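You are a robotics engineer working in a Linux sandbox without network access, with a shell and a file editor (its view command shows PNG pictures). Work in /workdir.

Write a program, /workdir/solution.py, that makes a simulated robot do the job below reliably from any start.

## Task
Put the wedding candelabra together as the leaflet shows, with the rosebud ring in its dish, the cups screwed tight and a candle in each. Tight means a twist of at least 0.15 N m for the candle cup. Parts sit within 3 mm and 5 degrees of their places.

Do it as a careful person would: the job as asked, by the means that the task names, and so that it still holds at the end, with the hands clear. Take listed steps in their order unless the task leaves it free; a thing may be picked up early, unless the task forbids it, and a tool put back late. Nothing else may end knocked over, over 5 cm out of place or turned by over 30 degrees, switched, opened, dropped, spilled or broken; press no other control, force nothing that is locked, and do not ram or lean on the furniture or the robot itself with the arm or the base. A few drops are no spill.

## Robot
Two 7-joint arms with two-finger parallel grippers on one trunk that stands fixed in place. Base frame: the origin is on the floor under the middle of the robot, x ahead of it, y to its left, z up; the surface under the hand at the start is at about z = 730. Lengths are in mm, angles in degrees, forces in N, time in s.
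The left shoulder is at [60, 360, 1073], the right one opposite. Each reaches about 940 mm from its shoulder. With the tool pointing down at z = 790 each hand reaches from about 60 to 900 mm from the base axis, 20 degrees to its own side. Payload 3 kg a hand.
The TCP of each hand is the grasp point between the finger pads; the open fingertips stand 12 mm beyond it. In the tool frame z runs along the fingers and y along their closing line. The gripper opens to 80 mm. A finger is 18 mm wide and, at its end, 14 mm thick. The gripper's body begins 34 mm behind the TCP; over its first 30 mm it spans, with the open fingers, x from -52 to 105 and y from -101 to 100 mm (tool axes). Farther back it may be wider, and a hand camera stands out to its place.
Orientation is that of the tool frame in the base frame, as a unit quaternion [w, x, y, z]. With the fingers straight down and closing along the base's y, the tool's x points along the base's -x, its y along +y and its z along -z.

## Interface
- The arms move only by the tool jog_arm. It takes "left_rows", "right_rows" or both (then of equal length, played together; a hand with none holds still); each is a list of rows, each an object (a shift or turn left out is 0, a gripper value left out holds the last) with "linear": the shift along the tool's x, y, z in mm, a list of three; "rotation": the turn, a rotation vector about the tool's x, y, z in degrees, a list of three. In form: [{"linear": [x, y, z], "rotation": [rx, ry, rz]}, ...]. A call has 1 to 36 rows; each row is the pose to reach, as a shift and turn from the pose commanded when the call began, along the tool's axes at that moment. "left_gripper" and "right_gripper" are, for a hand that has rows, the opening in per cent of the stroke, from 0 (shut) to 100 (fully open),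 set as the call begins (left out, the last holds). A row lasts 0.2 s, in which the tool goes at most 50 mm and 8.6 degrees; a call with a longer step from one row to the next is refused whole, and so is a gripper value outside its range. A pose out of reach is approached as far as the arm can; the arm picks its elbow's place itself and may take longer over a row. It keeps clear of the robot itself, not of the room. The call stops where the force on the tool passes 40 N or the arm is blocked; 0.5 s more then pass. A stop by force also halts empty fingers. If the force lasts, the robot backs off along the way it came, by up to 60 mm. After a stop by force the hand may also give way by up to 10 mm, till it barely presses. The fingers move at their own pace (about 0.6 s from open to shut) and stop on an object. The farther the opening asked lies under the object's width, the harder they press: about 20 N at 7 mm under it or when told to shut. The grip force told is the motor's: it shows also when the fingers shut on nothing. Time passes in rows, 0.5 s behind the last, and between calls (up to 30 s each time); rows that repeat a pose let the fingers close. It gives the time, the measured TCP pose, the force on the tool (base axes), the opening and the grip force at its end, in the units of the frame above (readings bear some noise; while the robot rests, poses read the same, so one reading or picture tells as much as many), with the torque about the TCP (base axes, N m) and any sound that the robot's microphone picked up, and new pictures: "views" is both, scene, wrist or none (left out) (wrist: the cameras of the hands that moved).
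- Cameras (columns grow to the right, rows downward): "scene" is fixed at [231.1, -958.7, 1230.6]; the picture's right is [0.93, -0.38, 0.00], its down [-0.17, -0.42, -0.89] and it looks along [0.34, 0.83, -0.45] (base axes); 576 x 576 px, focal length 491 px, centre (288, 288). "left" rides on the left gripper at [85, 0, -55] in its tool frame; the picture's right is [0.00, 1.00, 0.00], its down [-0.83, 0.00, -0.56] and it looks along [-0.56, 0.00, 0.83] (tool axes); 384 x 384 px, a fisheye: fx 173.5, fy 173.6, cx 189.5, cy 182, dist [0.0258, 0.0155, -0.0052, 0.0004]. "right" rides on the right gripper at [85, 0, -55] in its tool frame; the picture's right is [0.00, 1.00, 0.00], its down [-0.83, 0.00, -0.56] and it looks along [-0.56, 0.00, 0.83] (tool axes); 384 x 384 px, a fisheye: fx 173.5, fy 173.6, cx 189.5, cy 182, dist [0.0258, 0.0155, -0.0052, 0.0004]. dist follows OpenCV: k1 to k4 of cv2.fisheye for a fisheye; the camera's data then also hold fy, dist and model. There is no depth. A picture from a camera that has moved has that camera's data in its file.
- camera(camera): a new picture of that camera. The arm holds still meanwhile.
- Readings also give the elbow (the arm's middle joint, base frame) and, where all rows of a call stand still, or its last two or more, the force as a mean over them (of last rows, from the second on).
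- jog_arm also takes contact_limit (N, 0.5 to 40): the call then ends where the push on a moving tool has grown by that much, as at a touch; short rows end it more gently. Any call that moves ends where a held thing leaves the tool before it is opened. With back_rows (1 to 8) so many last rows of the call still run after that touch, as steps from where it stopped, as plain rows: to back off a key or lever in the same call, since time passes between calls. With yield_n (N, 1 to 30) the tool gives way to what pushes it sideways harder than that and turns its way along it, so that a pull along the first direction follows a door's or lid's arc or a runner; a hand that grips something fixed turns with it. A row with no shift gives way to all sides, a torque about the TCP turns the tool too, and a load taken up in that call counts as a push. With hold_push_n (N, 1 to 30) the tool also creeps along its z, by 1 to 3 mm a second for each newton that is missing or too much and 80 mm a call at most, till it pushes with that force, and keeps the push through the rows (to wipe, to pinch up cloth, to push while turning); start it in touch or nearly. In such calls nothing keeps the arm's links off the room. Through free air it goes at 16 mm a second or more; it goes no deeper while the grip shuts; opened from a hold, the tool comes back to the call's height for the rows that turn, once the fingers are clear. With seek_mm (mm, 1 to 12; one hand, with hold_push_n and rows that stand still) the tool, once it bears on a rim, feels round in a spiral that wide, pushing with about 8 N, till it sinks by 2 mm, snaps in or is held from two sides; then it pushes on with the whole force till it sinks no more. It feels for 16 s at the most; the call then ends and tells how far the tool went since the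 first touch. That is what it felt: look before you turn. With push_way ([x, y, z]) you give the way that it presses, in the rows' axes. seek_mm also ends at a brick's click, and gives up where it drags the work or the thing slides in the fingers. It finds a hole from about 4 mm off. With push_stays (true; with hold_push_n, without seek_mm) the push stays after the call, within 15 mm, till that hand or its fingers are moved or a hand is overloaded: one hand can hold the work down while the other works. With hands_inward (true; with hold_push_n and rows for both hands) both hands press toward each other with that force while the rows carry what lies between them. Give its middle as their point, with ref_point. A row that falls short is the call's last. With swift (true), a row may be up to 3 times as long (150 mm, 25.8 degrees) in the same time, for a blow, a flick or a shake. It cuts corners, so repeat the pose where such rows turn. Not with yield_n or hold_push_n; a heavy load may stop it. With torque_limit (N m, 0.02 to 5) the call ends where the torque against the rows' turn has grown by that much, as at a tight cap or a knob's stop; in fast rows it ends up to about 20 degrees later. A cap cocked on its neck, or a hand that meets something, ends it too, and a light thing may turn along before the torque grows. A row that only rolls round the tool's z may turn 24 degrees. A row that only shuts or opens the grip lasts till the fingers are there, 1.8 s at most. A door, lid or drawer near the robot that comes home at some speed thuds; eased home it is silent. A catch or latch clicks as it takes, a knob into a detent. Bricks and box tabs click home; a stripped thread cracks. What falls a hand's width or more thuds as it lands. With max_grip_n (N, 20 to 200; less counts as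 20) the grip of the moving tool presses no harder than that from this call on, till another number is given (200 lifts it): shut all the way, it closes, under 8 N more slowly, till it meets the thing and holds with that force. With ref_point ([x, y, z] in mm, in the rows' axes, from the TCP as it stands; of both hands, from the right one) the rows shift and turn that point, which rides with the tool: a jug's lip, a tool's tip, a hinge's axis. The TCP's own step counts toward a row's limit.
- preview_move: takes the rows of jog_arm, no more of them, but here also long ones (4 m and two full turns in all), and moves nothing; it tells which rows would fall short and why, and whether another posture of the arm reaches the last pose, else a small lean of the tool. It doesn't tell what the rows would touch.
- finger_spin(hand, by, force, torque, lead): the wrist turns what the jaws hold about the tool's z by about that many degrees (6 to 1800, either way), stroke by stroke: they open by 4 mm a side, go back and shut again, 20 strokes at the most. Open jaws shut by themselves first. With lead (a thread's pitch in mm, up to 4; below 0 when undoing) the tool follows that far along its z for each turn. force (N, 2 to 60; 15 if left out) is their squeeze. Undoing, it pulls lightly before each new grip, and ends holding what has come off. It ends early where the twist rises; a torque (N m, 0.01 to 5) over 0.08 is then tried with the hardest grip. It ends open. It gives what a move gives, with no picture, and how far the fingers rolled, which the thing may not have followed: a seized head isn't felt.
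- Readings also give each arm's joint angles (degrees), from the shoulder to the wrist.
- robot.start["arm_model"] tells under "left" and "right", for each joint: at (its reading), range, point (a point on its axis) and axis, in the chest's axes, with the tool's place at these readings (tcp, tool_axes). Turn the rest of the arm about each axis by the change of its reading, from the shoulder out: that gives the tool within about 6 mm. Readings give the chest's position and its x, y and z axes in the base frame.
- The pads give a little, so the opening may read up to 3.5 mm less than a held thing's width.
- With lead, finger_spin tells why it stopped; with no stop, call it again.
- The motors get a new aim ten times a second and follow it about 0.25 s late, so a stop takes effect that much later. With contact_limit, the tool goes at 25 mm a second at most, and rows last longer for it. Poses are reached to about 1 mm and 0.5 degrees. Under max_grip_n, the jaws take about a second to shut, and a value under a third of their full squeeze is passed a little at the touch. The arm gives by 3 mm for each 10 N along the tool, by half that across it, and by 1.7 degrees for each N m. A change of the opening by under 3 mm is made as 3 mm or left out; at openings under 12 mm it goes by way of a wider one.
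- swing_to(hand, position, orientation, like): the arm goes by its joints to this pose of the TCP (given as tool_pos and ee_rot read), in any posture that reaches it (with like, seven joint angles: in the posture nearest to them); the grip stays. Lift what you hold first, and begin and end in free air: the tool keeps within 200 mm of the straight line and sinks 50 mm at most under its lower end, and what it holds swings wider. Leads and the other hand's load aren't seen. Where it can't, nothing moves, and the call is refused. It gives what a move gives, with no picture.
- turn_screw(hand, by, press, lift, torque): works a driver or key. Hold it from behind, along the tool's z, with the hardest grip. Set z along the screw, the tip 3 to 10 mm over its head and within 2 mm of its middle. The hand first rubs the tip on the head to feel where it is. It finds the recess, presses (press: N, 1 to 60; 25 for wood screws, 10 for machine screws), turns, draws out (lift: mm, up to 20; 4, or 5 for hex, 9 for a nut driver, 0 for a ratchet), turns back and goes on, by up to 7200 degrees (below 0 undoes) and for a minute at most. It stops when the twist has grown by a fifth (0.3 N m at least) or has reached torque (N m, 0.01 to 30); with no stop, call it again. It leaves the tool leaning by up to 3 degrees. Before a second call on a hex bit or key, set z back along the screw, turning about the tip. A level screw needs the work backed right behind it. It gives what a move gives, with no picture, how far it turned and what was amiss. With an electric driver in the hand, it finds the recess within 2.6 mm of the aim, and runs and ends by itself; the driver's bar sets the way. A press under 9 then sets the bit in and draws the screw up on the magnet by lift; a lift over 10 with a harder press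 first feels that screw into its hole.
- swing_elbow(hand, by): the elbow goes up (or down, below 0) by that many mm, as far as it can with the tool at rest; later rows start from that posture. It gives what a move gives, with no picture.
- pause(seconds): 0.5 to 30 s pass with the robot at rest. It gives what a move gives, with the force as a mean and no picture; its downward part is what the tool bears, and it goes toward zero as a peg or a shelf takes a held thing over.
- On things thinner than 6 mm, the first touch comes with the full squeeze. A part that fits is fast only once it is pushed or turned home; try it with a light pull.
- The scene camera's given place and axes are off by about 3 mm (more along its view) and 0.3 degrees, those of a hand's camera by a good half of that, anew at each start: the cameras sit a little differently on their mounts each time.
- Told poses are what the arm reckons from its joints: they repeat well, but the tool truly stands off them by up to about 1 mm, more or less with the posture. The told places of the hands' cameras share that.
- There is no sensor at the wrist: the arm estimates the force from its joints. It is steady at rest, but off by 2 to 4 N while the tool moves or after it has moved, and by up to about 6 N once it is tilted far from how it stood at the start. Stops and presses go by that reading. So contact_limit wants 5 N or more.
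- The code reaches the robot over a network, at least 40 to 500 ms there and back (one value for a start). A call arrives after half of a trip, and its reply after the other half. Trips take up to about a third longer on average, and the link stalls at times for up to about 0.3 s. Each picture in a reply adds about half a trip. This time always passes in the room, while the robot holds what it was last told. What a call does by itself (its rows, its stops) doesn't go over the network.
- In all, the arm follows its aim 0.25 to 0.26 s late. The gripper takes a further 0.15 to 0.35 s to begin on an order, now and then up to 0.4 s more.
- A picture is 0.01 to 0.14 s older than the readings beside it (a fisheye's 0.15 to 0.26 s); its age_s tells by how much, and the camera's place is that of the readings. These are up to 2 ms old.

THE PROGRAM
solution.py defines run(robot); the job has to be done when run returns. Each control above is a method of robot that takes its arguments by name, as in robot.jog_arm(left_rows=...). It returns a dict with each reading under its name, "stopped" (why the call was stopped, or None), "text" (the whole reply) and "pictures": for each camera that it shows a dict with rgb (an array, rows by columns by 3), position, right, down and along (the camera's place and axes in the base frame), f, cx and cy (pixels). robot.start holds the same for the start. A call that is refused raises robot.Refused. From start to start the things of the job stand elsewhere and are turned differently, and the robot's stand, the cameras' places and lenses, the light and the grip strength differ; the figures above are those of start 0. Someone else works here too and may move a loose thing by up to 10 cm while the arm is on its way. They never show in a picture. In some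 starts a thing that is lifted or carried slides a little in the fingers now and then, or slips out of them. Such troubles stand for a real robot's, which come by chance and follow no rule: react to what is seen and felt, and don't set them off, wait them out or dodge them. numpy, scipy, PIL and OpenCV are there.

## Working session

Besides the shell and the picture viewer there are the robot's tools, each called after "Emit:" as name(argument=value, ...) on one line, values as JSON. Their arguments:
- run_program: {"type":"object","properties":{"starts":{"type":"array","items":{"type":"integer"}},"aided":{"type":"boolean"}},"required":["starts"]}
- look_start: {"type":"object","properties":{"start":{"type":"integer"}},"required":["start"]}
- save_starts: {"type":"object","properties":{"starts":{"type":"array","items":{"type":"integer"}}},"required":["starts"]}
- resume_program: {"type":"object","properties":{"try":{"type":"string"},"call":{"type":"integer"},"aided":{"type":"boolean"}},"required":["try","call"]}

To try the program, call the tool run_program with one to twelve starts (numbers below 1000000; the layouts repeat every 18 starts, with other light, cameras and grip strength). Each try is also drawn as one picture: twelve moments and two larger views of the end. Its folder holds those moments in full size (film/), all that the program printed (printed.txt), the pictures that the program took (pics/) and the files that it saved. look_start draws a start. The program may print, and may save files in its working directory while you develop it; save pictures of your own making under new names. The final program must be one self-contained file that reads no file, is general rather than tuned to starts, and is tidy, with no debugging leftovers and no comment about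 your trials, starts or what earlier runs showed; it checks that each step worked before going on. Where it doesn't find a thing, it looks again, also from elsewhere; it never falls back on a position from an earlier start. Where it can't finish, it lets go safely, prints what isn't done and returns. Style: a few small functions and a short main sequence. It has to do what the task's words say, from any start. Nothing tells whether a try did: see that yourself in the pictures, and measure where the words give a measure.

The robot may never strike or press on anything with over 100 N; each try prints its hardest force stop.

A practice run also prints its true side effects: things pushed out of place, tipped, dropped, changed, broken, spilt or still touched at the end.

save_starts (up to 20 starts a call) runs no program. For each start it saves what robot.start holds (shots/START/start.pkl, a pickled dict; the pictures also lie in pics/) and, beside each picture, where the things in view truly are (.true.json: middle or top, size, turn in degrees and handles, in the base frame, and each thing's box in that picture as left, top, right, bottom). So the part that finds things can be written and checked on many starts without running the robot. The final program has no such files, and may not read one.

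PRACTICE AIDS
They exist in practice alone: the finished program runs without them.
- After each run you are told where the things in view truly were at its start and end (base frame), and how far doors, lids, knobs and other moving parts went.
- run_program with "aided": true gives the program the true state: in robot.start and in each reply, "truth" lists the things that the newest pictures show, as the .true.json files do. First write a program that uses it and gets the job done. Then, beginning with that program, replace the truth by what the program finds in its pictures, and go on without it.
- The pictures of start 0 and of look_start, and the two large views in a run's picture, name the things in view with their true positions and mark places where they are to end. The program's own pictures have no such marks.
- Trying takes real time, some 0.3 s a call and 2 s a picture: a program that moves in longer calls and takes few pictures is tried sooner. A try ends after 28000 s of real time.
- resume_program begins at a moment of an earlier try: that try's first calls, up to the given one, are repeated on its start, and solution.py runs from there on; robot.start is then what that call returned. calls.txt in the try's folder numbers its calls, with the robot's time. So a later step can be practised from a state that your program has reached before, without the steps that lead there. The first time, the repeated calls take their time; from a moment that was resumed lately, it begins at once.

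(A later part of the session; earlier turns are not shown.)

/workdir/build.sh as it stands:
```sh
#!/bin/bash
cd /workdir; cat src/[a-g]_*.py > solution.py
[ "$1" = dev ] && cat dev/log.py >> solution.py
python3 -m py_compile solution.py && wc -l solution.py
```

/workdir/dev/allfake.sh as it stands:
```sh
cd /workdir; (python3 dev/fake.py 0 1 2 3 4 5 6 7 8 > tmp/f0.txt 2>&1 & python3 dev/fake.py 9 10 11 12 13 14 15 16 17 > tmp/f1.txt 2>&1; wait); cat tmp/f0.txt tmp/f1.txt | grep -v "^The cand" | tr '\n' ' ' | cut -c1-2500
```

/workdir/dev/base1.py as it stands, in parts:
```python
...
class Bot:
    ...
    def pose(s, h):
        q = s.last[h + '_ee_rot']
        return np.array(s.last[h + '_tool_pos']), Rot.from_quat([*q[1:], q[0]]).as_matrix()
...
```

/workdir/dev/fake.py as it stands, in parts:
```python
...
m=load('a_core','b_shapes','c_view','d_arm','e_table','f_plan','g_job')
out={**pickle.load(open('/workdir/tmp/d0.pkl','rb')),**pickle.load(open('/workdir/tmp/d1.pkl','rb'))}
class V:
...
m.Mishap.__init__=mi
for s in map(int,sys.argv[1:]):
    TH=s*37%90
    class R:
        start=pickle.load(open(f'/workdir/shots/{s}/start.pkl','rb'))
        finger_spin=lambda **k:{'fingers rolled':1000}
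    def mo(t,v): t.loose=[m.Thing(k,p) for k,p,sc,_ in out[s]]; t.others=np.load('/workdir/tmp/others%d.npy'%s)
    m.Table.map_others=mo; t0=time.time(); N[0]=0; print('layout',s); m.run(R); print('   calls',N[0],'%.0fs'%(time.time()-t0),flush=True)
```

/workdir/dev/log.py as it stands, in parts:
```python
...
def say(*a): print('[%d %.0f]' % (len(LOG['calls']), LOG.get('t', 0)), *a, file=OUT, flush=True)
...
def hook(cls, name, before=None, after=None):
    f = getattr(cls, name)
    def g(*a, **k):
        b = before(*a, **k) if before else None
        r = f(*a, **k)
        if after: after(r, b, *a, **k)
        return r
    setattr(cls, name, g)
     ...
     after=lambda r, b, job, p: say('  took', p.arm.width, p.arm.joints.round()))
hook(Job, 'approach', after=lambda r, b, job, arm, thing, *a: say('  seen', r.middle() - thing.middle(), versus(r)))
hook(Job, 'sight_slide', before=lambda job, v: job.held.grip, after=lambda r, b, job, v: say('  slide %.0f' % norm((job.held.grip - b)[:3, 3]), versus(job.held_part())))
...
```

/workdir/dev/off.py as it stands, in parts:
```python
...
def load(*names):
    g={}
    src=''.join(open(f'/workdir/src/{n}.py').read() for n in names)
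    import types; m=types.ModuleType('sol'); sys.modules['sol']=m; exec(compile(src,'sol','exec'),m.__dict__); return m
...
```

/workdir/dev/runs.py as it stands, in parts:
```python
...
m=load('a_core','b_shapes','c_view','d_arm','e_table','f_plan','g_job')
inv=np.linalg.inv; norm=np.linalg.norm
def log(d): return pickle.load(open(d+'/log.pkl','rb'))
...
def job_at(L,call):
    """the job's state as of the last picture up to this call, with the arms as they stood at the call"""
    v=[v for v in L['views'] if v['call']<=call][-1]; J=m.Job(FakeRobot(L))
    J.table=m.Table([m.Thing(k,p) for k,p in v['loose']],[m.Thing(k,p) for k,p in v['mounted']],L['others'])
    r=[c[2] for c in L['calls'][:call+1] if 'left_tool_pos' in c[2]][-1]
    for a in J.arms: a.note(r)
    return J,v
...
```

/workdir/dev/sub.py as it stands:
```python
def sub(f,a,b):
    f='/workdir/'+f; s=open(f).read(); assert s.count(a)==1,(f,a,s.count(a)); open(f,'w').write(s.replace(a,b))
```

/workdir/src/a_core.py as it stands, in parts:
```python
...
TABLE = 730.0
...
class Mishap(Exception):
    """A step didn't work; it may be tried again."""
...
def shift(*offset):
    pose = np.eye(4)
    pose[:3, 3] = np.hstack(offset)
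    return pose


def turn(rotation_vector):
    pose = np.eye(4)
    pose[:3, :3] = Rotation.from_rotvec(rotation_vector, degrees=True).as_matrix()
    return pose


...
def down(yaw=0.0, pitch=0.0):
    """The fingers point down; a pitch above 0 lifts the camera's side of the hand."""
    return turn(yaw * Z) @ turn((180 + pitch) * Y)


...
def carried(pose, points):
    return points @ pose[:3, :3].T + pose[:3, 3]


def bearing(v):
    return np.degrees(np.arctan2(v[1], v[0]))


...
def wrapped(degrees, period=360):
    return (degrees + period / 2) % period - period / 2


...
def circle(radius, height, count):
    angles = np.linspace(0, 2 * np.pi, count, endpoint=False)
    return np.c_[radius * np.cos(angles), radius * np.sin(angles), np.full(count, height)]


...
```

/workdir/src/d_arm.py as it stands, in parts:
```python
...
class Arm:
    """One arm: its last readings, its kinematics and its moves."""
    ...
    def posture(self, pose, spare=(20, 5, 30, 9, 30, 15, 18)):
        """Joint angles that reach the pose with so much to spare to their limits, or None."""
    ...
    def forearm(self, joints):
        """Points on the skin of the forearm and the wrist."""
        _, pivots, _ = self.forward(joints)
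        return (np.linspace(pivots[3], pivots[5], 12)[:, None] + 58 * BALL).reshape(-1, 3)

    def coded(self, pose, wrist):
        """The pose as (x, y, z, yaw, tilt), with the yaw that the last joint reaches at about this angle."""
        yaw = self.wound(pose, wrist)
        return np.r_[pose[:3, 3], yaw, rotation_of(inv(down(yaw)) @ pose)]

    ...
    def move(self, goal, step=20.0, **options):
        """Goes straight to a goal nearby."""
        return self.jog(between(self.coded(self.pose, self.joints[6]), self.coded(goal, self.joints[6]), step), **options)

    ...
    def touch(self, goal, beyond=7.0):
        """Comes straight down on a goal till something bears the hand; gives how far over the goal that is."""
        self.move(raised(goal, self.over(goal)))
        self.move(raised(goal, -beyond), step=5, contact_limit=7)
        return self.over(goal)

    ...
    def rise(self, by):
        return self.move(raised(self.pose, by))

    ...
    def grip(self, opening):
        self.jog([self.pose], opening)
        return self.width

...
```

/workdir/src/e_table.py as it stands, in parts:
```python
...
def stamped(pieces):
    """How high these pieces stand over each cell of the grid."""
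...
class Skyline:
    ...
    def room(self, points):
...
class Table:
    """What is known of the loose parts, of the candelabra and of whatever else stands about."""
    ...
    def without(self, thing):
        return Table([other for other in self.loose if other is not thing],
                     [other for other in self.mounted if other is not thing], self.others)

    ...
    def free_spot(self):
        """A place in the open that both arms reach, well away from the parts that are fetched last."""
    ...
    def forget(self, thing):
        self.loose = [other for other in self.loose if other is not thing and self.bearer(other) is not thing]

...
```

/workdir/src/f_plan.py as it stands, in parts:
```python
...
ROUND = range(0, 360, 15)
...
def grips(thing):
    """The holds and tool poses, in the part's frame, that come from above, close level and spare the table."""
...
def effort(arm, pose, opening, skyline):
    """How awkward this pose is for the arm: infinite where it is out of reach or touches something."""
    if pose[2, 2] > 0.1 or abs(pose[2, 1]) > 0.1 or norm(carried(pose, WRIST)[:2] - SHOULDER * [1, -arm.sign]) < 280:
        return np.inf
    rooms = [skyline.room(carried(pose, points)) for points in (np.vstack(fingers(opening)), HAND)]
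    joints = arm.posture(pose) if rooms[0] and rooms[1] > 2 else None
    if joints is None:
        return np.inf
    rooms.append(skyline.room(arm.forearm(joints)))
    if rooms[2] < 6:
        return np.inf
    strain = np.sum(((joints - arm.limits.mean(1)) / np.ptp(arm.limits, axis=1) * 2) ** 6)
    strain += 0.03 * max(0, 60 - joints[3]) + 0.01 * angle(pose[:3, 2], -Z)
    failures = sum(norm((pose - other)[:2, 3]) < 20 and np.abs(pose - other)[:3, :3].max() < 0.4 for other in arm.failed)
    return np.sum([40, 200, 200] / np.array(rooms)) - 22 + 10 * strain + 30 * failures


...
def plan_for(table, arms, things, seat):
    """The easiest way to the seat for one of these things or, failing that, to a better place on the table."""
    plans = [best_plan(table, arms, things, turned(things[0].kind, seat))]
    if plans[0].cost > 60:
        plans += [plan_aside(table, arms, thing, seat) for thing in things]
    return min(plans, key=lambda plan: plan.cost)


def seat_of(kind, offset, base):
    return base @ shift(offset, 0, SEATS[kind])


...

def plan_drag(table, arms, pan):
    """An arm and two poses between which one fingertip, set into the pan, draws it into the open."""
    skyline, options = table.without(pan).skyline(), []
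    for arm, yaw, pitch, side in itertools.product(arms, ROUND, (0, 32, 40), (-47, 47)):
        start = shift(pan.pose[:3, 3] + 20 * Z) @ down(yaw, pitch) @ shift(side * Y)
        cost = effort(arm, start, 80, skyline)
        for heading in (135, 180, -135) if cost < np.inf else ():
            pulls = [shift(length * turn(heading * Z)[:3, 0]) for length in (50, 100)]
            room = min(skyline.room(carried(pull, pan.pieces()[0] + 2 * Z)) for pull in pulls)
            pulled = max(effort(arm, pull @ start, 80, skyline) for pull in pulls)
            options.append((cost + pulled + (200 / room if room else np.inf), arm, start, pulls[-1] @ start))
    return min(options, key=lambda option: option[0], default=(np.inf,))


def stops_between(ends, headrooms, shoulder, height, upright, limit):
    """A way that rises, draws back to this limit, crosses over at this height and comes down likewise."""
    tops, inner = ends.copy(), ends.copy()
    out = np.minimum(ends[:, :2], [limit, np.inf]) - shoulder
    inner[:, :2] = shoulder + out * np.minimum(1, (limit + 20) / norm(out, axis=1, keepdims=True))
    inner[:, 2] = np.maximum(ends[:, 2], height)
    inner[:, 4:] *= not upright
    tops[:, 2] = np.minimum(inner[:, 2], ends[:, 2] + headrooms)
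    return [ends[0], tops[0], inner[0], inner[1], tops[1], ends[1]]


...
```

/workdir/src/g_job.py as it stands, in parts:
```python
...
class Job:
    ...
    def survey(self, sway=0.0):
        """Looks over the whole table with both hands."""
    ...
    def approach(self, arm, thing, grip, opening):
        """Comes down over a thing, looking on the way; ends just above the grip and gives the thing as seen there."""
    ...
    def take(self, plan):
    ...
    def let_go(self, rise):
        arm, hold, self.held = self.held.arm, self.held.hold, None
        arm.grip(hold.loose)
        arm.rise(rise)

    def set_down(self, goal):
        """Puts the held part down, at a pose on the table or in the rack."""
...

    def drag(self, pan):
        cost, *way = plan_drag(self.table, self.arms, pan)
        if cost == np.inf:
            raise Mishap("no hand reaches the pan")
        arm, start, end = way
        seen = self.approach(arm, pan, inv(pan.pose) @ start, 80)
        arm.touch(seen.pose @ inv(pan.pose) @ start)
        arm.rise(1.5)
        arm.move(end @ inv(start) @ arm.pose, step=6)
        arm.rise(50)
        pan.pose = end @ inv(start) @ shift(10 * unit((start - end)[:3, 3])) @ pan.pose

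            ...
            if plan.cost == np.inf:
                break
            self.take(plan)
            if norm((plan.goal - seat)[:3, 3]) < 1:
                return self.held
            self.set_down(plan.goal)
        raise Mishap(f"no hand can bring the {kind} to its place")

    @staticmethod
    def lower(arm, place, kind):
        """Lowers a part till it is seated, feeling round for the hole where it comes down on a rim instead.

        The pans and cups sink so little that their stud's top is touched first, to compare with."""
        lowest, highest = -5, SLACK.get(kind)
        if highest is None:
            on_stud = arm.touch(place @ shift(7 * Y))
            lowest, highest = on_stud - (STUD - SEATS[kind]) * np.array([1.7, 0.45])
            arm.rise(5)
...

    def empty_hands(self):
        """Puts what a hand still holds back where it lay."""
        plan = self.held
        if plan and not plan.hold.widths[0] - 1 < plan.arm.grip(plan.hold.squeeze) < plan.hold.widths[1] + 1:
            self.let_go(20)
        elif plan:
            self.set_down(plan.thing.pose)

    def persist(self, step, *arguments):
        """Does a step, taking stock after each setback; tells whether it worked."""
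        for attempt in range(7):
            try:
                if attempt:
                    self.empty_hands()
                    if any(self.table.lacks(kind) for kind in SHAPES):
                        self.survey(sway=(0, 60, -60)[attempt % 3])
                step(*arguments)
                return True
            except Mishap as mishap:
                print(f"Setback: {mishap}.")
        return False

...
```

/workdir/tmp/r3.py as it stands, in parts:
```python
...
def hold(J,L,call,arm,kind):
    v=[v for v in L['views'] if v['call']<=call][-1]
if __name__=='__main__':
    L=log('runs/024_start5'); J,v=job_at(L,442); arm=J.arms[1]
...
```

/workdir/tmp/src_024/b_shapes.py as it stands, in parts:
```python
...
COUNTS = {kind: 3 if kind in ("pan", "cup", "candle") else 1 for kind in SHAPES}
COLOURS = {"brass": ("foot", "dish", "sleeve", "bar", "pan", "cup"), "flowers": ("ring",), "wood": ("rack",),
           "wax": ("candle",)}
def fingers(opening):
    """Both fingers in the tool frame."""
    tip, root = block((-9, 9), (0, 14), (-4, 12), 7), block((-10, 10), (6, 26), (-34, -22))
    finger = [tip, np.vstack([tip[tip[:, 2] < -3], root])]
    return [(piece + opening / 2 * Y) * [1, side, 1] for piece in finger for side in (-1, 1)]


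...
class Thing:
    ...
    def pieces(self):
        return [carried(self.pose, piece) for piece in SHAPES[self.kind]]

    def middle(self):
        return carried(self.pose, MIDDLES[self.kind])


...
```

View /workdir/tmp/a.png

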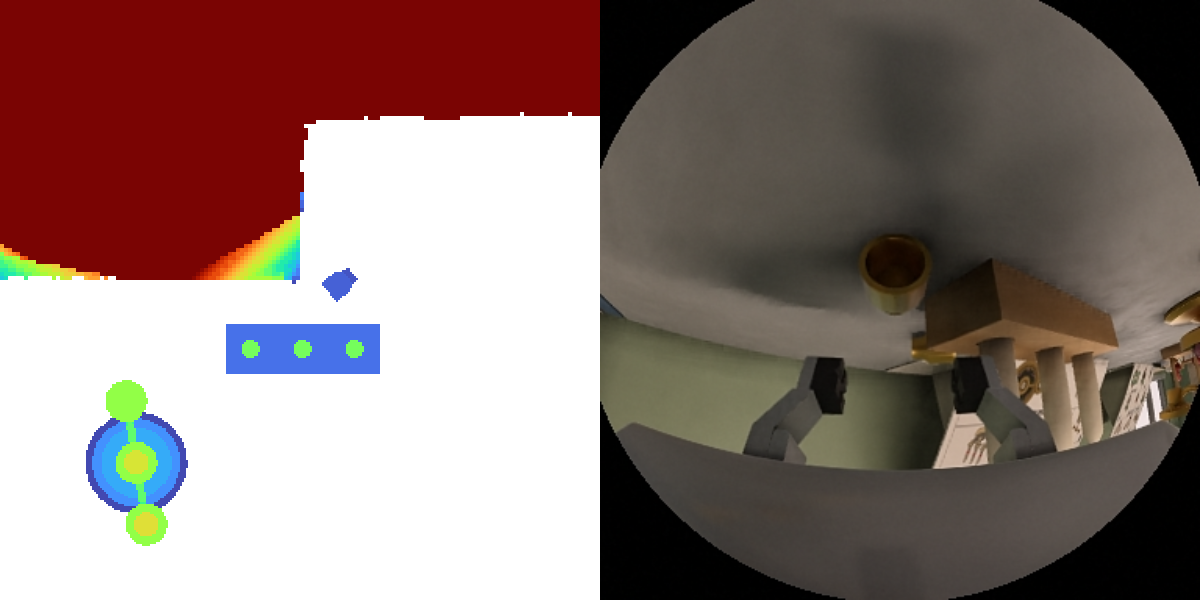

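```bash
cd /workdir; PYTHONPATH=dev python3 - <<'E'
from sub import sub
s=open('/workdir/src/f_plan.py').read()
i=s.index('def plan_drag('); j=s.index('def stops_between(')
s=s[:i]+'''def plan_drag(table, arms, thing):
    """The cost, an arm and two poses between which one fingertip, set into a thing or behind it, draws it into the open."""
    skyline, points, options = table.without(thing).skyline(), np.vstack(thing.pieces()), []
    for heading in range(0, 360, 30):
        way = turn(heading * Z)[:3, 0]
        if not all(skyline.room(points + length * way + 2 * Z) for length in (25, 50, 75, 100)):
            continue
        behind = 0 if thing.kind in HOLLOW else ((thing.middle() - points) @ way).max() + 15
        tip, pulls = shift((thing.middle() - behind * way)[:2], TABLE + 20), [shift(length * way) for length in (0, 50, 100)]
        drags = []
        for arm, yaw, pitch, side in itertools.product(arms, ROUND, (0, 32, 40), (-47, 47)):
            start = tip @ down(yaw, pitch) @ shift(side * Y)
            if effort(arm, start, 80, skyline) < np.inf:
                cost = max(effort(arm, pull @ start, 80, skyline) for pull in pulls)
                drags.append((cost + abs(wrapped(yaw - heading, 90)) / 3, arm, start, pulls[-1] @ start))
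        if drags:
            moved = Thing(thing.kind, pulls[-1] @ thing.pose)
            then = min(effort(arm, moved.pose @ grip, hold.loose, skyline) for hold, grip in grips(moved) for arm in arms)
            options += [(cost + then, *drag) for cost, *drag in drags]
    return min(options, key=lambda option: option[0], default=(np.inf,))


'''+s[j:]
open('/workdir/src/f_plan.py','w').write(s)
sub('src/f_plan.py','joints = arm.posture(pose) if rooms[0] and rooms[1] > 2 else None','joints = arm.posture(pose) if all(rooms) else None')
sub('src/f_plan.py','''    return np.sum([40, 200, 200] / np.array(rooms)) - 22 + 10 * strain + 30 * failures''','''    return np.sum([40, 200, 200] / np.array(rooms)) - 22 + 200 * (rooms[1] < 6) + 10 * strain + 30 * failures''')
sub('src/b_shapes.py','''COLOURS = {''','''HOLLOW = ("dish", "ring", "pan")
COLOURS = {''')
s=open('/workdir/src/g_job.py').read()
i=s.index('    def drag('); j=s.index('    @staticmethod\n    def lower')
s=s[:i]+'''    def drag(self, thing, arm, start, end):
        """Draws a thing out of a corner with a fingertip, and looks where it has got to."""
        seen = self.approach(arm, thing, inv(thing.pose) @ start, 80)
        self.table.forget(thing)
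        arm.touch(shift(seen.middle() - thing.middle()) @ start)
        arm.rise(1.5)
        arm.move(end @ inv(start) @ arm.pose, step=6, contact_limit=9)
        arm.rise(50)
        self.survey()

    def fetch(self, kind, offset):
        """Takes a part of this kind in a grip that suits its seat, bringing it into the open first if need be."""
        for _ in range(5):
            things, seat = [t for t in self.table.loose if t.kind == kind], seat_of(kind, offset, self.base)
            if not things:
                raise Mishap(f"no {kind} is to be seen")
            plan = plan_for(self.table, self.arms, things, seat)
            cost, *drag = plan_drag(self.table, self.arms, things[0]) if plan.cost > 200 else (np.inf,)
            if cost < plan.cost:
                self.drag(things[0], *drag)
            elif plan.cost < np.inf:
                self.take(plan)
                if norm((plan.goal - seat)[:3, 3]) < 1:
                    return self.held
                self.set_down(plan.goal)
        raise Mishap(f"no hand can bring the {kind} to its place")

'''+s[j:]
open('/workdir/src/g_job.py','w').write(s)
E
cat > tmp/s8.py <<'E'
import sys; sys.path.insert(0,'/workdir/dev')
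from runs import *
import time
L=log('runs/024_start9'); J,v=job_at(L,361)
cup=[t for t in J.table.loose if t.kind=='cup'][0]
print(m.plan_for(J.table,J.arms,[cup],m.seat_of('cup',78,J.base)).cost)
t=time.time(); c,arm,a,b=m.plan_drag(J.table,J.arms,cup); print(c,arm.side,arm.coded(a,0),arm.coded(b,0),time.time()-t)
E
python3 tmp/s8.py; grep -l "drag" runs/02[1-4]*/log.txt; grep -n "TAKE" runs/02[1-4]*/log.txt | awk '{for(i=1;i<=NF;i++) if($i=="cost") print $(i+1)}' | sort -n | tail -20 | tr '\n' ' '
```

```text
363.58999097164724
inf right [ 787.95 -224.08  750.     -0.     -0.      0.     -0.  ] [ 887.95 -224.08  750.      0.      0.      0.      0.  ] 0.3431718349456787
37 39 39 40 40 42 44 44 44 45 45 47 47 50 63 63 75 75 83 92 
```

```bash
cd /workdir; cat >> tmp/s8.py <<'E'
np.set_printoptions(precision=0,suppress=True)
thing=cup; skyline, points = J.table.without(thing).skyline(), np.vstack(thing.pieces()); import itertools, collections
print([(t.kind,t.middle()) for t in J.table.loose])
for heading in range(0,360,30):
    way=m.turn(heading*m.Z)[:3,0]; behind=((thing.middle() - points) @ way).max() + 15
    tip=m.shift((thing.middle() - behind * way)[:2], 750); C=collections.Counter()
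    for yaw, pitch, side in itertools.product(m.ROUND, (0, 32, 40,-32), (-47, 47)):
        p=tip@m.down(yaw,pitch)@m.shift(side*m.Y); r=[skyline.room(m.carried(p,x)) for x in (np.vstack(m.fingers(80)),m.HAND)]
        C['fing' if not r[0] else 'hand' if not r[1] else 'reach' if J.arms[1].posture(p) is None else 'ok']+=1
    print(heading,[skyline.room(points + length * way + 2 * m.Z) for length in (25, 50, 75, 100)],tip[:2,3],dict(C))
E
python3 tmp/s8.py
```

```text
363.58999097164724
inf right [ 787.95 -224.08  750.     -0.     -0.      0.     -0.  ] [ 887.95 -224.08  750.      0.      0.      0.      0.  ] 0.3485133647918701
[('cup', array([ 825., -177.,  744.])), ('rack', array([ 742., -129.,  748.])), ('candle', array([ 742., -194.,  792.])), ('candle', array([ 742., -129.,  792.])), ('candle', array([742., -64., 792.]))]
0 [20, 20, 20, 20] [ 788. -177.] {'ok': 1, 'hand': 47, 'fing': 144}
30 [12, 2, 0, 0] [ 798. -193.] {'ok': 9, 'hand': 52, 'reach': 15, 'fing': 116}
60 [6, 0, 0, 0] [ 810. -203.] {'ok': 10, 'hand': 68, 'reach': 24, 'fing': 90}
90 [6, 0, 0, 0] [ 825. -212.] {'ok': 15, 'fing': 81, 'reach': 33, 'hand': 63}
120 [12, 2, 0, 0] [ 842. -207.] {'ok': 14, 'fing': 86, 'reach': 38, 'hand': 54}
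150 [6, 0, 0, 0] [ 855. -195.] {'reach': 33, 'fing': 95, 'hand': 52, 'ok': 12}
180 [2, 0, 0, 0] [ 858. -177.] {'hand': 66, 'fing': 101, 'ok': 6, 'reach': 19}
210 [6, 0, 0, 0] [ 850. -163.] {'hand': 60, 'fing': 121, 'ok': 4, 'reach': 7}
240 [12, 2, 2, 12] [ 843. -147.] {'fing': 155, 'hand': 32, 'ok': 2, 'reach': 3}
270 [20, 20, 20, 20] [ 825. -139.] {'fing': 174, 'hand': 18}
300 [20, 20, 20, 20] [ 808. -147.] {'hand': 56, 'fing': 133, 'ok': 2, 'reach': 1}
330 [20, 20, 20, 20] [ 793. -159.] {'hand': 52, 'fing': 140}
```

```bash
cd /workdir; cat > tmp/mc.py <<'E'
import sys; sys.path.insert(0,'/workdir/dev')
from runs import *
import time, collections
np.set_printoptions(precision=0,suppress=True,linewidth=200)
out={**pickle.load(open('/workdir/tmp/d0.pkl','rb')),**pickle.load(open('/workdir/tmp/d1.pkl','rb'))}
order=['foot','dish','ring','sleeve','bar','pan','cup','candle','rack']
def lay(s): return m.Table([m.Thing(k,p) for k,p,sc,_ in out[s]],[],np.load('/workdir/tmp/others%d.npy'%s))
def arms(s):
    class R: start=pickle.load(open(f'/workdir/shots/{s}/start.pkl','rb'))
    return [m.Arm(R,x) for x in('left','right')]
def gapto(T,t):
    h=np.maximum(T.others,m.stamped(T.without(t).pieces())); D=m.ndimage.distance_transform_edt(h==0)*2.5
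    return D[m.stamped(t.pieces())>0].min()
def pick(T,A,t):
    sk=T.without(t).skyline(); return min(m.effort(a,t.pose@g,h.loose,sk) for h,g in m.grips(t) for a in A)
if __name__=='__main__':
    G=[];P=[]
    for s in range(18):
        T=lay(s)
        for t in T.loose:
            if t.kind not in('candle',): 
                T2=m.Table([u for u in T.loose if u.kind!='candle'],[],T.others); G.append((round(gapto(T2,t)),t.kind,s)); P.append((t.kind,*t.middle()[:2]))
    print(sorted(G)[:25])
    for k in order[:7]+['rack']:
        a=np.array([p[1:] for p in P if p[0]==k]); print(k,a.min(0),a.max(0),np.percentile(a[:,0],[25,50,75,90]))
    pickle.dump(P,open('tmp/P.pkl','wb'))
    im=np.full((700,1100,3),255,np.uint8)
    for k,x,y in P: cv2.circle(im,(int(500-y),int(1050-x)),4,[(0,0,0),(255,0,0),(0,200,0),(0,0,255),(200,0,200),(0,160,255),(200,200,0),0,(30,80,120)][order.index(k)],-1)
    cv2.imwrite('tmp/a.png',im)
E
python3 tmp/mc.py
```

```text
[(19, 'cup', 7), (19, 'rack', 7), (22, 'cup', 5), (22, 'cup', 17), (22, 'pan', 5), (22, 'pan', 17), (23, 'rack', 1), (23, 'rack', 5), (23, 'rack', 8), (23, 'rack', 13), (23, 'rack', 16), (23, 'rack', 17), (25, 'cup', 8), (25, 'cup', 9), (25, 'cup', 12), (25, 'foot', 12), (25, 'rack', 3), (25, 'rack', 6), (25, 'rack', 9), (28, 'bar', 14), (28, 'cup', 6), (28, 'cup', 6), (28, 'cup', 12), (28, 'cup', 17), (28, 'pan', 14)]
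foot [ 435. -103.] [828. 123.] [536. 637. 697. 736.]
dish [437.  58.] [726. 354.] [540. 612. 642. 660.]
ring [ 401. -101.] [830. 363.] [688. 728. 754. 797.]
sleeve [448. -14.] [793. 377.] [571. 650. 758. 790.]
bar [ 514. -499.] [ 866. -217.] [585. 637. 722. 760.]
pan [ 372. -531.] [931. 251.] [489. 584. 691. 801.]
cup [ 402. -488.] [886. 133.] [564. 617. 705. 746.]
rack [ 682. -280.] [ 855. -104.] [718. 762. 801. 818.]
```

View /workdir/tmp/a.png

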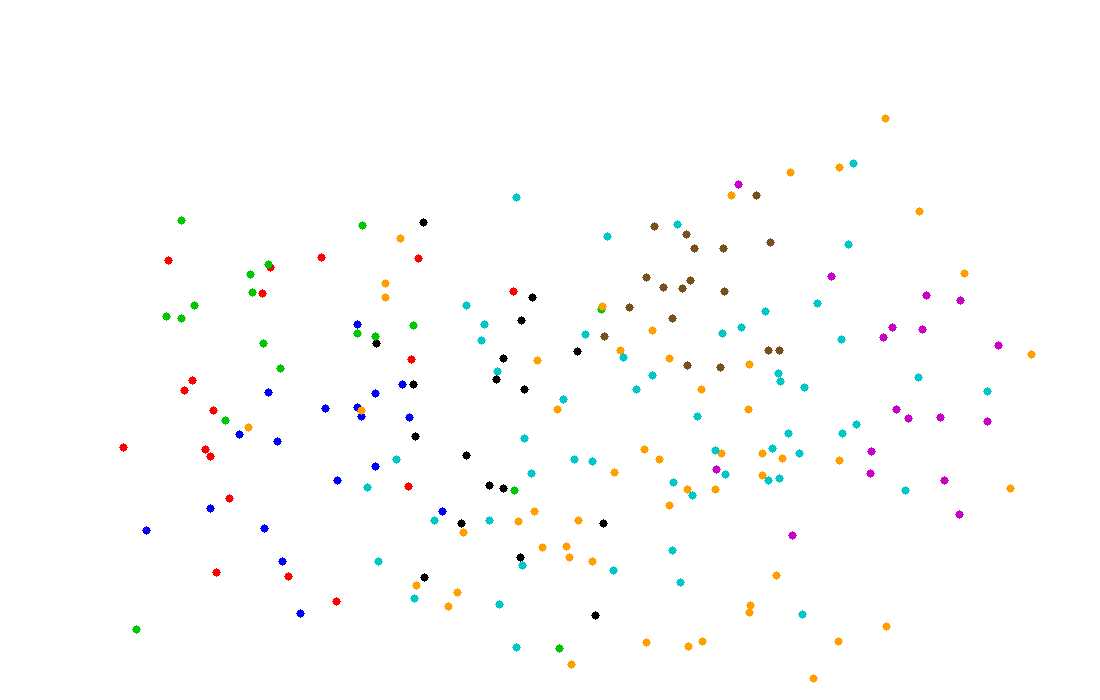

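```bash
cd /workdir; cat > tmp/mc2.py <<'E'
import sys; sys.path.insert(0,'/workdir/tmp')
from mc import *
P=pickle.load(open('tmp/P.pkl','rb')); rng=np.random.default_rng(int(sys.argv[1])); hard=[]; N=collections.Counter(); H=collections.Counter()
for s in range(int(sys.argv[1]),18,2):
    A=arms(s)
    for kind in order[:7]:
        T0=lay(s); rest=[t for t in T0.loose if order.index(t.kind)>order.index(kind)]; proto=[t for t in T0.loose if t.kind==kind][0]
        pool=np.array([p[1:] for p in P if p[0]==kind]); n=0
        while n<(24 if kind in('pan','cup') else 8):
            xy=pool[rng.integers(len(pool))]+rng.normal(0,30,2); t=m.Thing(kind,m.turn(rng.uniform(0,360)*m.Z)@proto.pose); t.pose=m.shift(xy-t.middle()[:2],0)@t.pose
            if xy[0]<385 or xy[0]>935 or xy[1]<-535: continue
            T=m.Table(rest+[t],[],T0.others)
            if gapto(T,t)<22: continue
            n+=1; N[kind]+=1; c=pick(T,A,t)
            if c>200: H[kind]+=1; hard.append((s,kind,t.pose,c))
pickle.dump(hard,open('tmp/hard%s.pkl'%sys.argv[1],'wb')); print(N,H)
E
(timeout 560 python3 tmp/mc2.py 0 & timeout 560 python3 tmp/mc2.py 1; wait)
cat > tmp/mc3.py <<'E'
import sys; sys.path.insert(0,'/workdir/tmp')
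from mc import *
hard=pickle.load(open('tmp/hard%s.pkl'%sys.argv[1],'rb')); bad=0
for s,kind,pose,c in hard:
    T0=lay(s); t=m.Thing(kind,pose); T=m.Table([u for u in T0.loose if order.index(u.kind)>order.index(kind)]+[t],[],T0.others); A=arms(s); t0=time.time()
    c=pick(T,A,t); r=m.plan_drag(T,A,t) if c>200 else (0,)
    if min(c,r[0])>200 or len(sys.argv)>2: print(s,kind,t.middle()[:2],'yaw %.0f'%m.bearing(pose[:3,2] if abs(pose[2,2])<.5 else pose[:3,0]),'pick %.0f drag %.0f'%(c,r[0]),'rack',T.things('rack')[0].middle()[:2],'%.1fs'%(time.time()-t0)); bad+=1
print(bad,'of',len(hard))
E
```

```text
Counter({'pan': 216, 'cup': 216, 'foot': 72, 'dish': 72, 'ring': 72, 'sleeve': 72, 'bar': 72}) Counter({'ring': 3, 'cup': 3, 'pan': 1, 'bar': 1})
Counter({'pan': 216, 'cup': 216, 'foot': 72, 'dish': 72, 'ring': 72, 'sleeve': 72, 'bar': 72}) Counter({'cup': 3, 'pan': 1, 'ring': 1, 'bar': 1})
```

```bash
cd /workdir; (timeout 560 python3 tmp/mc3.py 0 v > tmp/o0.txt & timeout 560 python3 tmp/mc3.py 1 v > tmp/o1.txt; wait); cat tmp/o0.txt tmp/o1.txt
```

```text
0 ring [913. 304.] yaw 141 pick inf drag inf rack [ 700. -268.] 0.8s
0 ring [817. 280.] yaw -176 pick inf drag 356 rack [ 700. -268.] 0.9s
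0 pan [ 906. -412.] yaw 40 pick inf drag 11 rack [ 700. -268.] 2.7s
0 cup [ 909. -356.] yaw -111 pick inf drag inf rack [ 700. -268.] 0.5s
4 cup [ 790. -222.] yaw -160 pick inf drag 31 rack [ 685. -187.] 0.8s
6 cup [ 909. -362.] yaw -79 pick inf drag inf rack [ 807. -270.] 0.6s
12 ring [841. 342.] yaw -27 pick 295 drag 6 rack [ 801. -195.] 1.3s
14 bar [ 883. -249.] yaw -81 pick inf drag inf rack [ 773. -146.] 1.6s
8 of 8
5 cup [ 881. -323.] yaw -78 pick inf drag 13 rack [ 824. -154.] 3.6s
7 cup [777.  68.] yaw -143 pick 296 drag 29 rack [ 761. -182.] 1.7s
11 cup [ 810. -349.] yaw -119 pick 292 drag 13 rack [ 700. -280.] 1.7s
13 pan [ 908. -303.] yaw -172 pick inf drag 25 rack [ 816. -186.] 1.6s
17 ring [718. 304.] yaw -75 pick inf drag 49 rack [ 714. -104.] 0.7s
17 bar [ 900. -210.] yaw -42 pick inf drag 36 rack [ 714. -104.] 0.3s
6 of 6
```

```bash
cd /workdir; PYTHONPATH=dev python3 - <<'E'
s=open('/workdir/src/f_plan.py').read()
i=s.index('def plan_drag('); j=s.index('def stops_between(')
s=s[:i]+'''def plan_drag(table, arms, thing):
    """The cost, an arm and two poses between which one fingertip, set into a thing or behind it, draws it into the open."""
    skyline, points, options = table.without(thing).skyline(), np.vstack(thing.pieces()), []
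    for heading, length in itertools.product(ROUND, (100, 55)):
        way = turn(heading * Z)[:3, 0]
        pulls = [shift(step * way) for step in np.linspace(0, length, 4)]
        if not all(skyline.room(carried(pull, points) + 2 * Z) for pull in pulls[1:]):
            continue
        behind = 0 if thing.kind in HOLLOW else ((thing.middle() - points) @ way).max() + 13
        tip, drags = shift((thing.middle() - behind * way)[:2], TABLE + 20), []
        for arm, yaw, pitch, side in itertools.product(arms, ROUND, (0, 32, 45, -32), (-47, 47)):
            start = tip @ down(yaw, pitch) @ shift(side * Y)
            if effort(arm, start, 80, skyline) < np.inf:
                cost = max(effort(arm, pull @ start, 80, skyline) for pull in pulls)
                drags.append((cost + abs(wrapped(yaw - heading, 90)) / 3, arm, start, pulls[-1] @ start))
        if drags:
            moved = Thing(thing.kind, pulls[-1] @ thing.pose)
            then = min(effort(arm, moved.pose @ grip, hold.loose, skyline) for hold, grip in grips(moved) for arm in arms)
            options += [(cost + then, *drag) for cost, *drag in drags]
    return min(options, key=lambda option: option[0], default=(np.inf,))


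'''+s[j:]
open('/workdir/src/f_plan.py','w').write(s)
E
python3 tmp/s8.py | head -2;  (timeout 560 python3 tmp/mc3.py 0 v > tmp/o0.txt & timeout 560 python3 tmp/mc3.py 1 v > tmp/o1.txt; wait); cat tmp/o0.txt tmp/o1.txt
```

```text
363.58999097164724
inf right [ 789.95 -224.08  750.      0.      0.      0.      0.  ] [ 889.95 -224.08  750.      0.      0.      0.      0.  ] 1.8649799823760986
0 ring [913. 304.] yaw 141 pick inf drag 42 rack [ 700. -268.] 5.7s
0 ring [817. 280.] yaw -176 pick inf drag 309 rack [ 700. -268.] 5.4s
0 pan [ 906. -412.] yaw 40 pick inf drag 9 rack [ 700. -268.] 18.2s
0 cup [ 909. -356.] yaw -111 pick inf drag inf rack [ 700. -268.] 2.6s
4 cup [ 790. -222.] yaw -160 pick inf drag 31 rack [ 685. -187.] 3.6s
6 cup [ 909. -362.] yaw -79 pick inf drag inf rack [ 807. -270.] 5.0s
12 ring [841. 342.] yaw -27 pick 295 drag 6 rack [ 801. -195.] 10.6s
14 bar [ 883. -249.] yaw -81 pick inf drag 78 rack [ 773. -146.] 10.4s
8 of 8
5 cup [ 881. -323.] yaw -78 pick inf drag 9 rack [ 824. -154.] 23.6s
7 cup [777.  68.] yaw -143 pick 296 drag 9 rack [ 761. -182.] 21.0s
11 cup [ 810. -349.] yaw -119 pick 292 drag 9 rack [ 700. -280.] 12.8s
13 pan [ 908. -303.] yaw -172 pick inf drag 17 rack [ 816. -186.] 8.3s
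17 ring [718. 304.] yaw -75 pick inf drag 11 rack [ 714. -104.] 4.6s
17 bar [ 900. -210.] yaw -42 pick inf drag 28 rack [ 714. -104.] 4.5s
6 of 6
```

```bash
cd /workdir; cat > tmp/mc4.py <<'E'
import sys; sys.path.insert(0,'/workdir/tmp')
from mc import *
hard=pickle.load(open('tmp/hard0.pkl','rb'))
for s,kind,pose,c in (hard[3],hard[5]):
    T0=lay(s); t=m.Thing(kind,pose); T=m.Table([u for u in T0.loose if order.index(u.kind)>order.index(kind)]+[t],[],T0.others); arm=arms(s)[1]; sk=T.without(t).skyline()
    print(arm.limits.T)
    for hold,g in m.grips(t):
        p=t.pose@g; j=arm.posture(p,(0,)*7)
        if hold.height==18: print(hold.height,arm.coded(p,0)[[3,5]],[sk.room(m.carried(p,x)) for x in (np.vstack(m.fingers(hold.loose)),m.HAND)],j is not None and j.round(),j is not None and sk.room(arm.forearm(j)),m.effort(arm,p,hold.loose,sk), round(norm(m.carried(p,m.WRIST)-arm.pivots[0])))
E
python3 tmp/mc4.py
```

```text
[[-164.  -99. -164.    6. -164.  -33. -209.]
 [ 164.   99.  164.  174.  164.  179.  119.]]
18 [-21.  45.] [0, 0] False False inf 1003
18 [159. -45.] [0, 0] False False inf 1003
18 [-21.  30.] [0, 0] False False inf 957
18 [159. -30.] [0, 0] False False inf 957
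18 [-21.  15.] [0, 0] False False inf 908
18 [159. -15.] [0, 0] False False inf 908
18 [-21.   0.] [0, 0] False False inf 858
18 [159.  -0.] [0, 0] False False inf 858
18 [-21. -15.] [0, 0] False False inf 809
18 [159.  15.] [0, 0] False False inf 809
18 [-21. -30.] [0, 0] [  7.  77. -11.  53.  -8.  24.  35.] 2 inf 768
18 [159.  30.] [0, 0] [   6.   76.   -9.   53.  -11.   24. -144.] 2 inf 768
18 [-21. -45.] [0, 0] [ 17.  79. -28.  61.  -8.   4.  49.] 6 inf 737
18 [159.  45.] [0, 0] [  16.   78.  -27.   61.  -13.    5. -127.] 6 inf 737
[[-164.  -99. -164.    6. -164.  -33. -209.]
 [ 164.   99.  164.  174.  164.  179.  119.]]
18 [11. 45.] [20, 0] False False inf 1009
18 [-169.  -45.] [20, 0] False False inf 1009
18 [11. 30.] [20, 0] False False inf 962
18 [-169.  -30.] [20, 0] False False inf 962
18 [11. 15.] [20, 0] False False inf 911
18 [-169.  -15.] [20, 0] False False inf 911
18 [11.  0.] [20, 0] False False inf 858
18 [-169.    0.] [20, 0] False False inf 858
18 [ 11. -15.] [20, 0] False False inf 807
18 [-169.   15.] [20, 0] False False inf 807
18 [ 11. -30.] [20, 0] [ -4.  76.   6.  55.   5.  20. -19.] 20 inf 762
18 [-169.   30.] [20, 0] [ -11.   77.   17.   55.  -15.   21. -189.] 20 inf 762
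18 [ 11. -45.] [20, 0] [-10.  77.  18.  62.   4.  -2. -28.] 20 inf 729
18 [-169.   45.] [20, 0] [ -16.   80.   22.   61.  -27.   -0. -183.] 20 inf 729
```

```bash
cd /workdir; PYTHONPATH=dev python3 - <<'E'
from sub import sub
sub('src/g_job.py','''                self.set_down(plan.goal)
        raise Mishap(f"no hand can''','''                self.set_down(plan.goal)
            else:
                break
        raise Mishap(f"no hand can''')
s=open('/workdir/src/g_job.py').read()
i=s.index('    def empty_hands('); j=s.index('    def persist(')
s=s[:i]+'''    def empty_hands(self):
        """Puts what a hand still holds back where it lay or, failing that, in the open."""
        plan = self.held
        if plan and not plan.hold.widths[0] - 1 < plan.arm.grip(plan.hold.squeeze) < plan.hold.widths[1] + 1:
            self.let_go(20)
        elif plan:
            plan.arm.failed.append(plan.goal @ plan.grip)
            try:
                self.set_down(plan.thing.pose)
            except Mishap:
                underside = np.r_[plan.thing.middle()[:2], np.vstack(plan.thing.pieces())[:, 2].min()]
                self.set_down(self.table.free_spot() @ shift(-underside) @ plan.thing.pose)

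'''+s[j:]
open('/workdir/src/g_job.py','w').write(s)
E
grep -H "MISHAP" runs/0[12][0-9]*/log.txt | grep -v "no clear way\|is to be seen\|no hand" | sed 's/runs.//; s/.log.txt//' | cut -c1-210 | tail -60
```

```text
019_start12:[268 543] MISHAP the right hand didn't get there: stopped in row 5 (right hand): the held thing left the tool; the commanded pose is now the measured one
019_start12:[324 631] MISHAP the cup didn't go onto its seat
019_start2:[298 730] MISHAP the cup isn't where it was
019_start2:[300 735] MISHAP the cup isn't where it was
021_start0:[64 82] MISHAP the foot didn't come up: stopped in row 4 (left hand): the held thing left the tool; the commanded pose is now the measured one
021_start0:[136 166] MISHAP the foot didn't come up: stopped in row 4 (left hand): the held thing left the tool; the commanded pose is now the measured one
021_start1:[211 378] MISHAP the hand met something on its way to the pan
021_start1:[214 381] MISHAP the pan isn't where it was
021_start1:[335 586] MISHAP the cup didn't go onto its seat
021_start13:[313 440] MISHAP the cup didn't go onto its seat
021_start13:[327 464] MISHAP the cup isn't where it was
021_start3:[326 500] MISHAP the cup didn't go onto its seat
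021_start3:[364 580] MISHAP the cup didn't go onto its seat
021_start3:[402 651] MISHAP the cup didn't go onto its seat
021_start3:[441 724] MISHAP the cup didn't go onto its seat
021_start3:[452 741] MISHAP the cup isn't where it was
021_start3:[482 796] MISHAP the cup didn't go onto its seat
021_start3:[520 867] MISHAP the cup didn't go onto its seat
021_start5:[64 68] MISHAP the right hand didn't get there: stopped in row 4 (right hand): the held thing left the tool; the commanded pose is now the measured one
021_start5:[573 990] MISHAP the candle didn't go onto its seat
021_start5:[592 1010] MISHAP the grip on the candle reads 0.0 mm
021_start5:[604 1021] MISHAP the grip on the candle reads 0.0 mm
021_start5:[616 1032] MISHAP the grip on the candle reads 0.0 mm
021_start5:[628 1042] MISHAP the grip on the candle reads 0.0 mm
021_start5:[640 1052] MISHAP the grip on the candle reads 0.0 mm
021_start6:[135 185] MISHAP the ring didn't go onto its seat
021_start7:[110 146] MISHAP the grip on the ring reads 40.0 mm
021_start7:[117 158] MISHAP the ring isn't where it was
021_start8:[233 317] MISHAP the pan didn't go onto its seat
021_start8:[251 338] MISHAP the pan didn't come up: stopped in row 4 (right hand): the held thing left the tool; the commanded pose is now the measured one
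021_start8:[644 1154] MISHAP the candle didn't go onto its seat
021_start8:[655 1169] MISHAP the candle isn't where it was
021_start8:[667 1183] MISHAP the grip on the candle reads 0.0 mm
021_start8:[679 1194] MISHAP the grip on the candle reads 0.0 mm
021_start8:[691 1205] MISHAP the grip on the candle reads 0.0 mm
021_start8:[703 1216] MISHAP the grip on the candle reads 0.0 mm
021_start8:[715 1228] MISHAP the grip on the candle reads 0.0 mm
021_start9:[317 480] MISHAP the cup didn't go onto its seat
021_start9:[426 752] MISHAP the cup didn't go onto its seat
021_start9:[430 757] MISHAP the right hand didn't get there: stopped in row 7 (right hand): the held thing left the tool; the commanded pose is now the measured one
022_start0:[60 76] MISHAP the foot isn't where it was
022_start0:[65 87] MISHAP the foot isn't where it was
022_start0:[77 107] MISHAP the foot didn't come up: stopped in row 6 (left hand): the held thing left the tool; the commanded pose is now the measured one
022_start0:[286 434] MISHAP the pan didn't come up: stopped in row 6 (right hand): the held thing left the tool; the commanded pose is now the measured one
022_start0:[416 616] MISHAP the pan isn't where it was
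022_start14:[266 443] MISHAP the pan didn't come up: stopped in row 5 (right hand): the held thing left the tool; the commanded pose is now the measured one
022_start4:[281 478] MISHAP the cup isn't where it was
022_start8:[194 295] MISHAP the pan didn't come up: stopped in row 6 (right hand): the held thing left the tool; the commanded pose is now the measured one
023_start15:[286 497] MISHAP the ring lies off the middle of its dish
024_start11:[337 749] MISHAP the right hand didn't get there: stopped in row 4 (right hand): the held thing left the tool; the commanded pose is now the measured one
024_start15:[226 432] MISHAP the right hand got no proper hold of the pan
024_start16:[490 1023] MISHAP the candle isn't where it was
024_start16:[548 1097] MISHAP the candle isn't where it was
024_start17:[487 968] MISHAP the candle isn't where it was
024_start5:[448 906] MISHAP the right hand didn't get there: stopped in row 2 (right hand): the force on the tool passed its limit at 61 N (the readings are from after the stop); the commanded pose is now the m
024_start7:[125 176] MISHAP the sleeve isn't where it was
024_start7:[135 188] MISHAP the sleeve didn't come up: stopped in row 6 (left hand): the held thing left the tool; the commanded pose is now the measured one
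024_start7:[201 269] MISHAP the sleeve didn't come up: stopped in row 4 (left hand): the held thing left the tool; the commanded pose is now the measured one
024_start7:[417 597] MISHAP the cup didn't come up: stopped in row 6 (right hand): the held thing left the tool; the commanded pose is now the measured one
024_start7:[583 1008] MISHAP the cup isn't where it was
```

```bash
cd /workdir; python3 - <<'E'
s=open('dev/fake.py').read()
s=s.replace("    def mo(t,v): t.loose=","    def mo(t,v):\n        if t.others.any(): return\n        t.loose=").replace("for k,p,sc,_ in out[s]]; t.others","for k,p,sc,_ in out[s]]; t.others")
s=s.replace("for s in map(int","od=m.Job.drag\ndef drag(j,t,arm,a,b):\n    print('   drag',t.kind); od(j,t,arm,a,b); j.table.loose.append(m.Thing(t.kind,m.shift(.9*(b-a)[:3,3])@t.pose))\nm.Job.drag=drag\nfor s in map(int")
open('dev/fake.py','w').write(s)
s=open('dev/log.py').read()
s=s.replace("hook(Job, 'approach'","hook(Job, 'drag', before=lambda job, t, arm, a, b: say('DRAG', t.kind, t.middle(), arm.coded(a, 0), arm.coded(b, 0)))\nhook(Job, 'approach'")
open('dev/log.py','w').write(s)
E
bash dev/allfake.sh; ./build.sh dev
```

```text
layout 0    drag pan    calls 355 24s layout 1    calls 345 28s layout 2    calls 331 15s layout 3    calls 325 18s layout 4    unreachable left travel [524.44 353.17 944.   133.    -0.    -0.    -0.  ]    unreachable left travel [524.44 353.17 946.5  133.    -0.    -0.    -0.  ]    calls 338 16s layout 5    calls 336 23s layout 6    calls 329 23s layout 7    calls 338 28s layout 8    calls 349 28s layout 9    calls 358 35s layout 10    calls 337 19s layout 11    calls 328 14s layout 12    calls 328 19s layout 13    calls 323 14s layout 14    calls 331 18s layout 15    calls 337 17s layout 16    calls 337 13s layout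 17    calls 348 15s 
1361 solution.py
```

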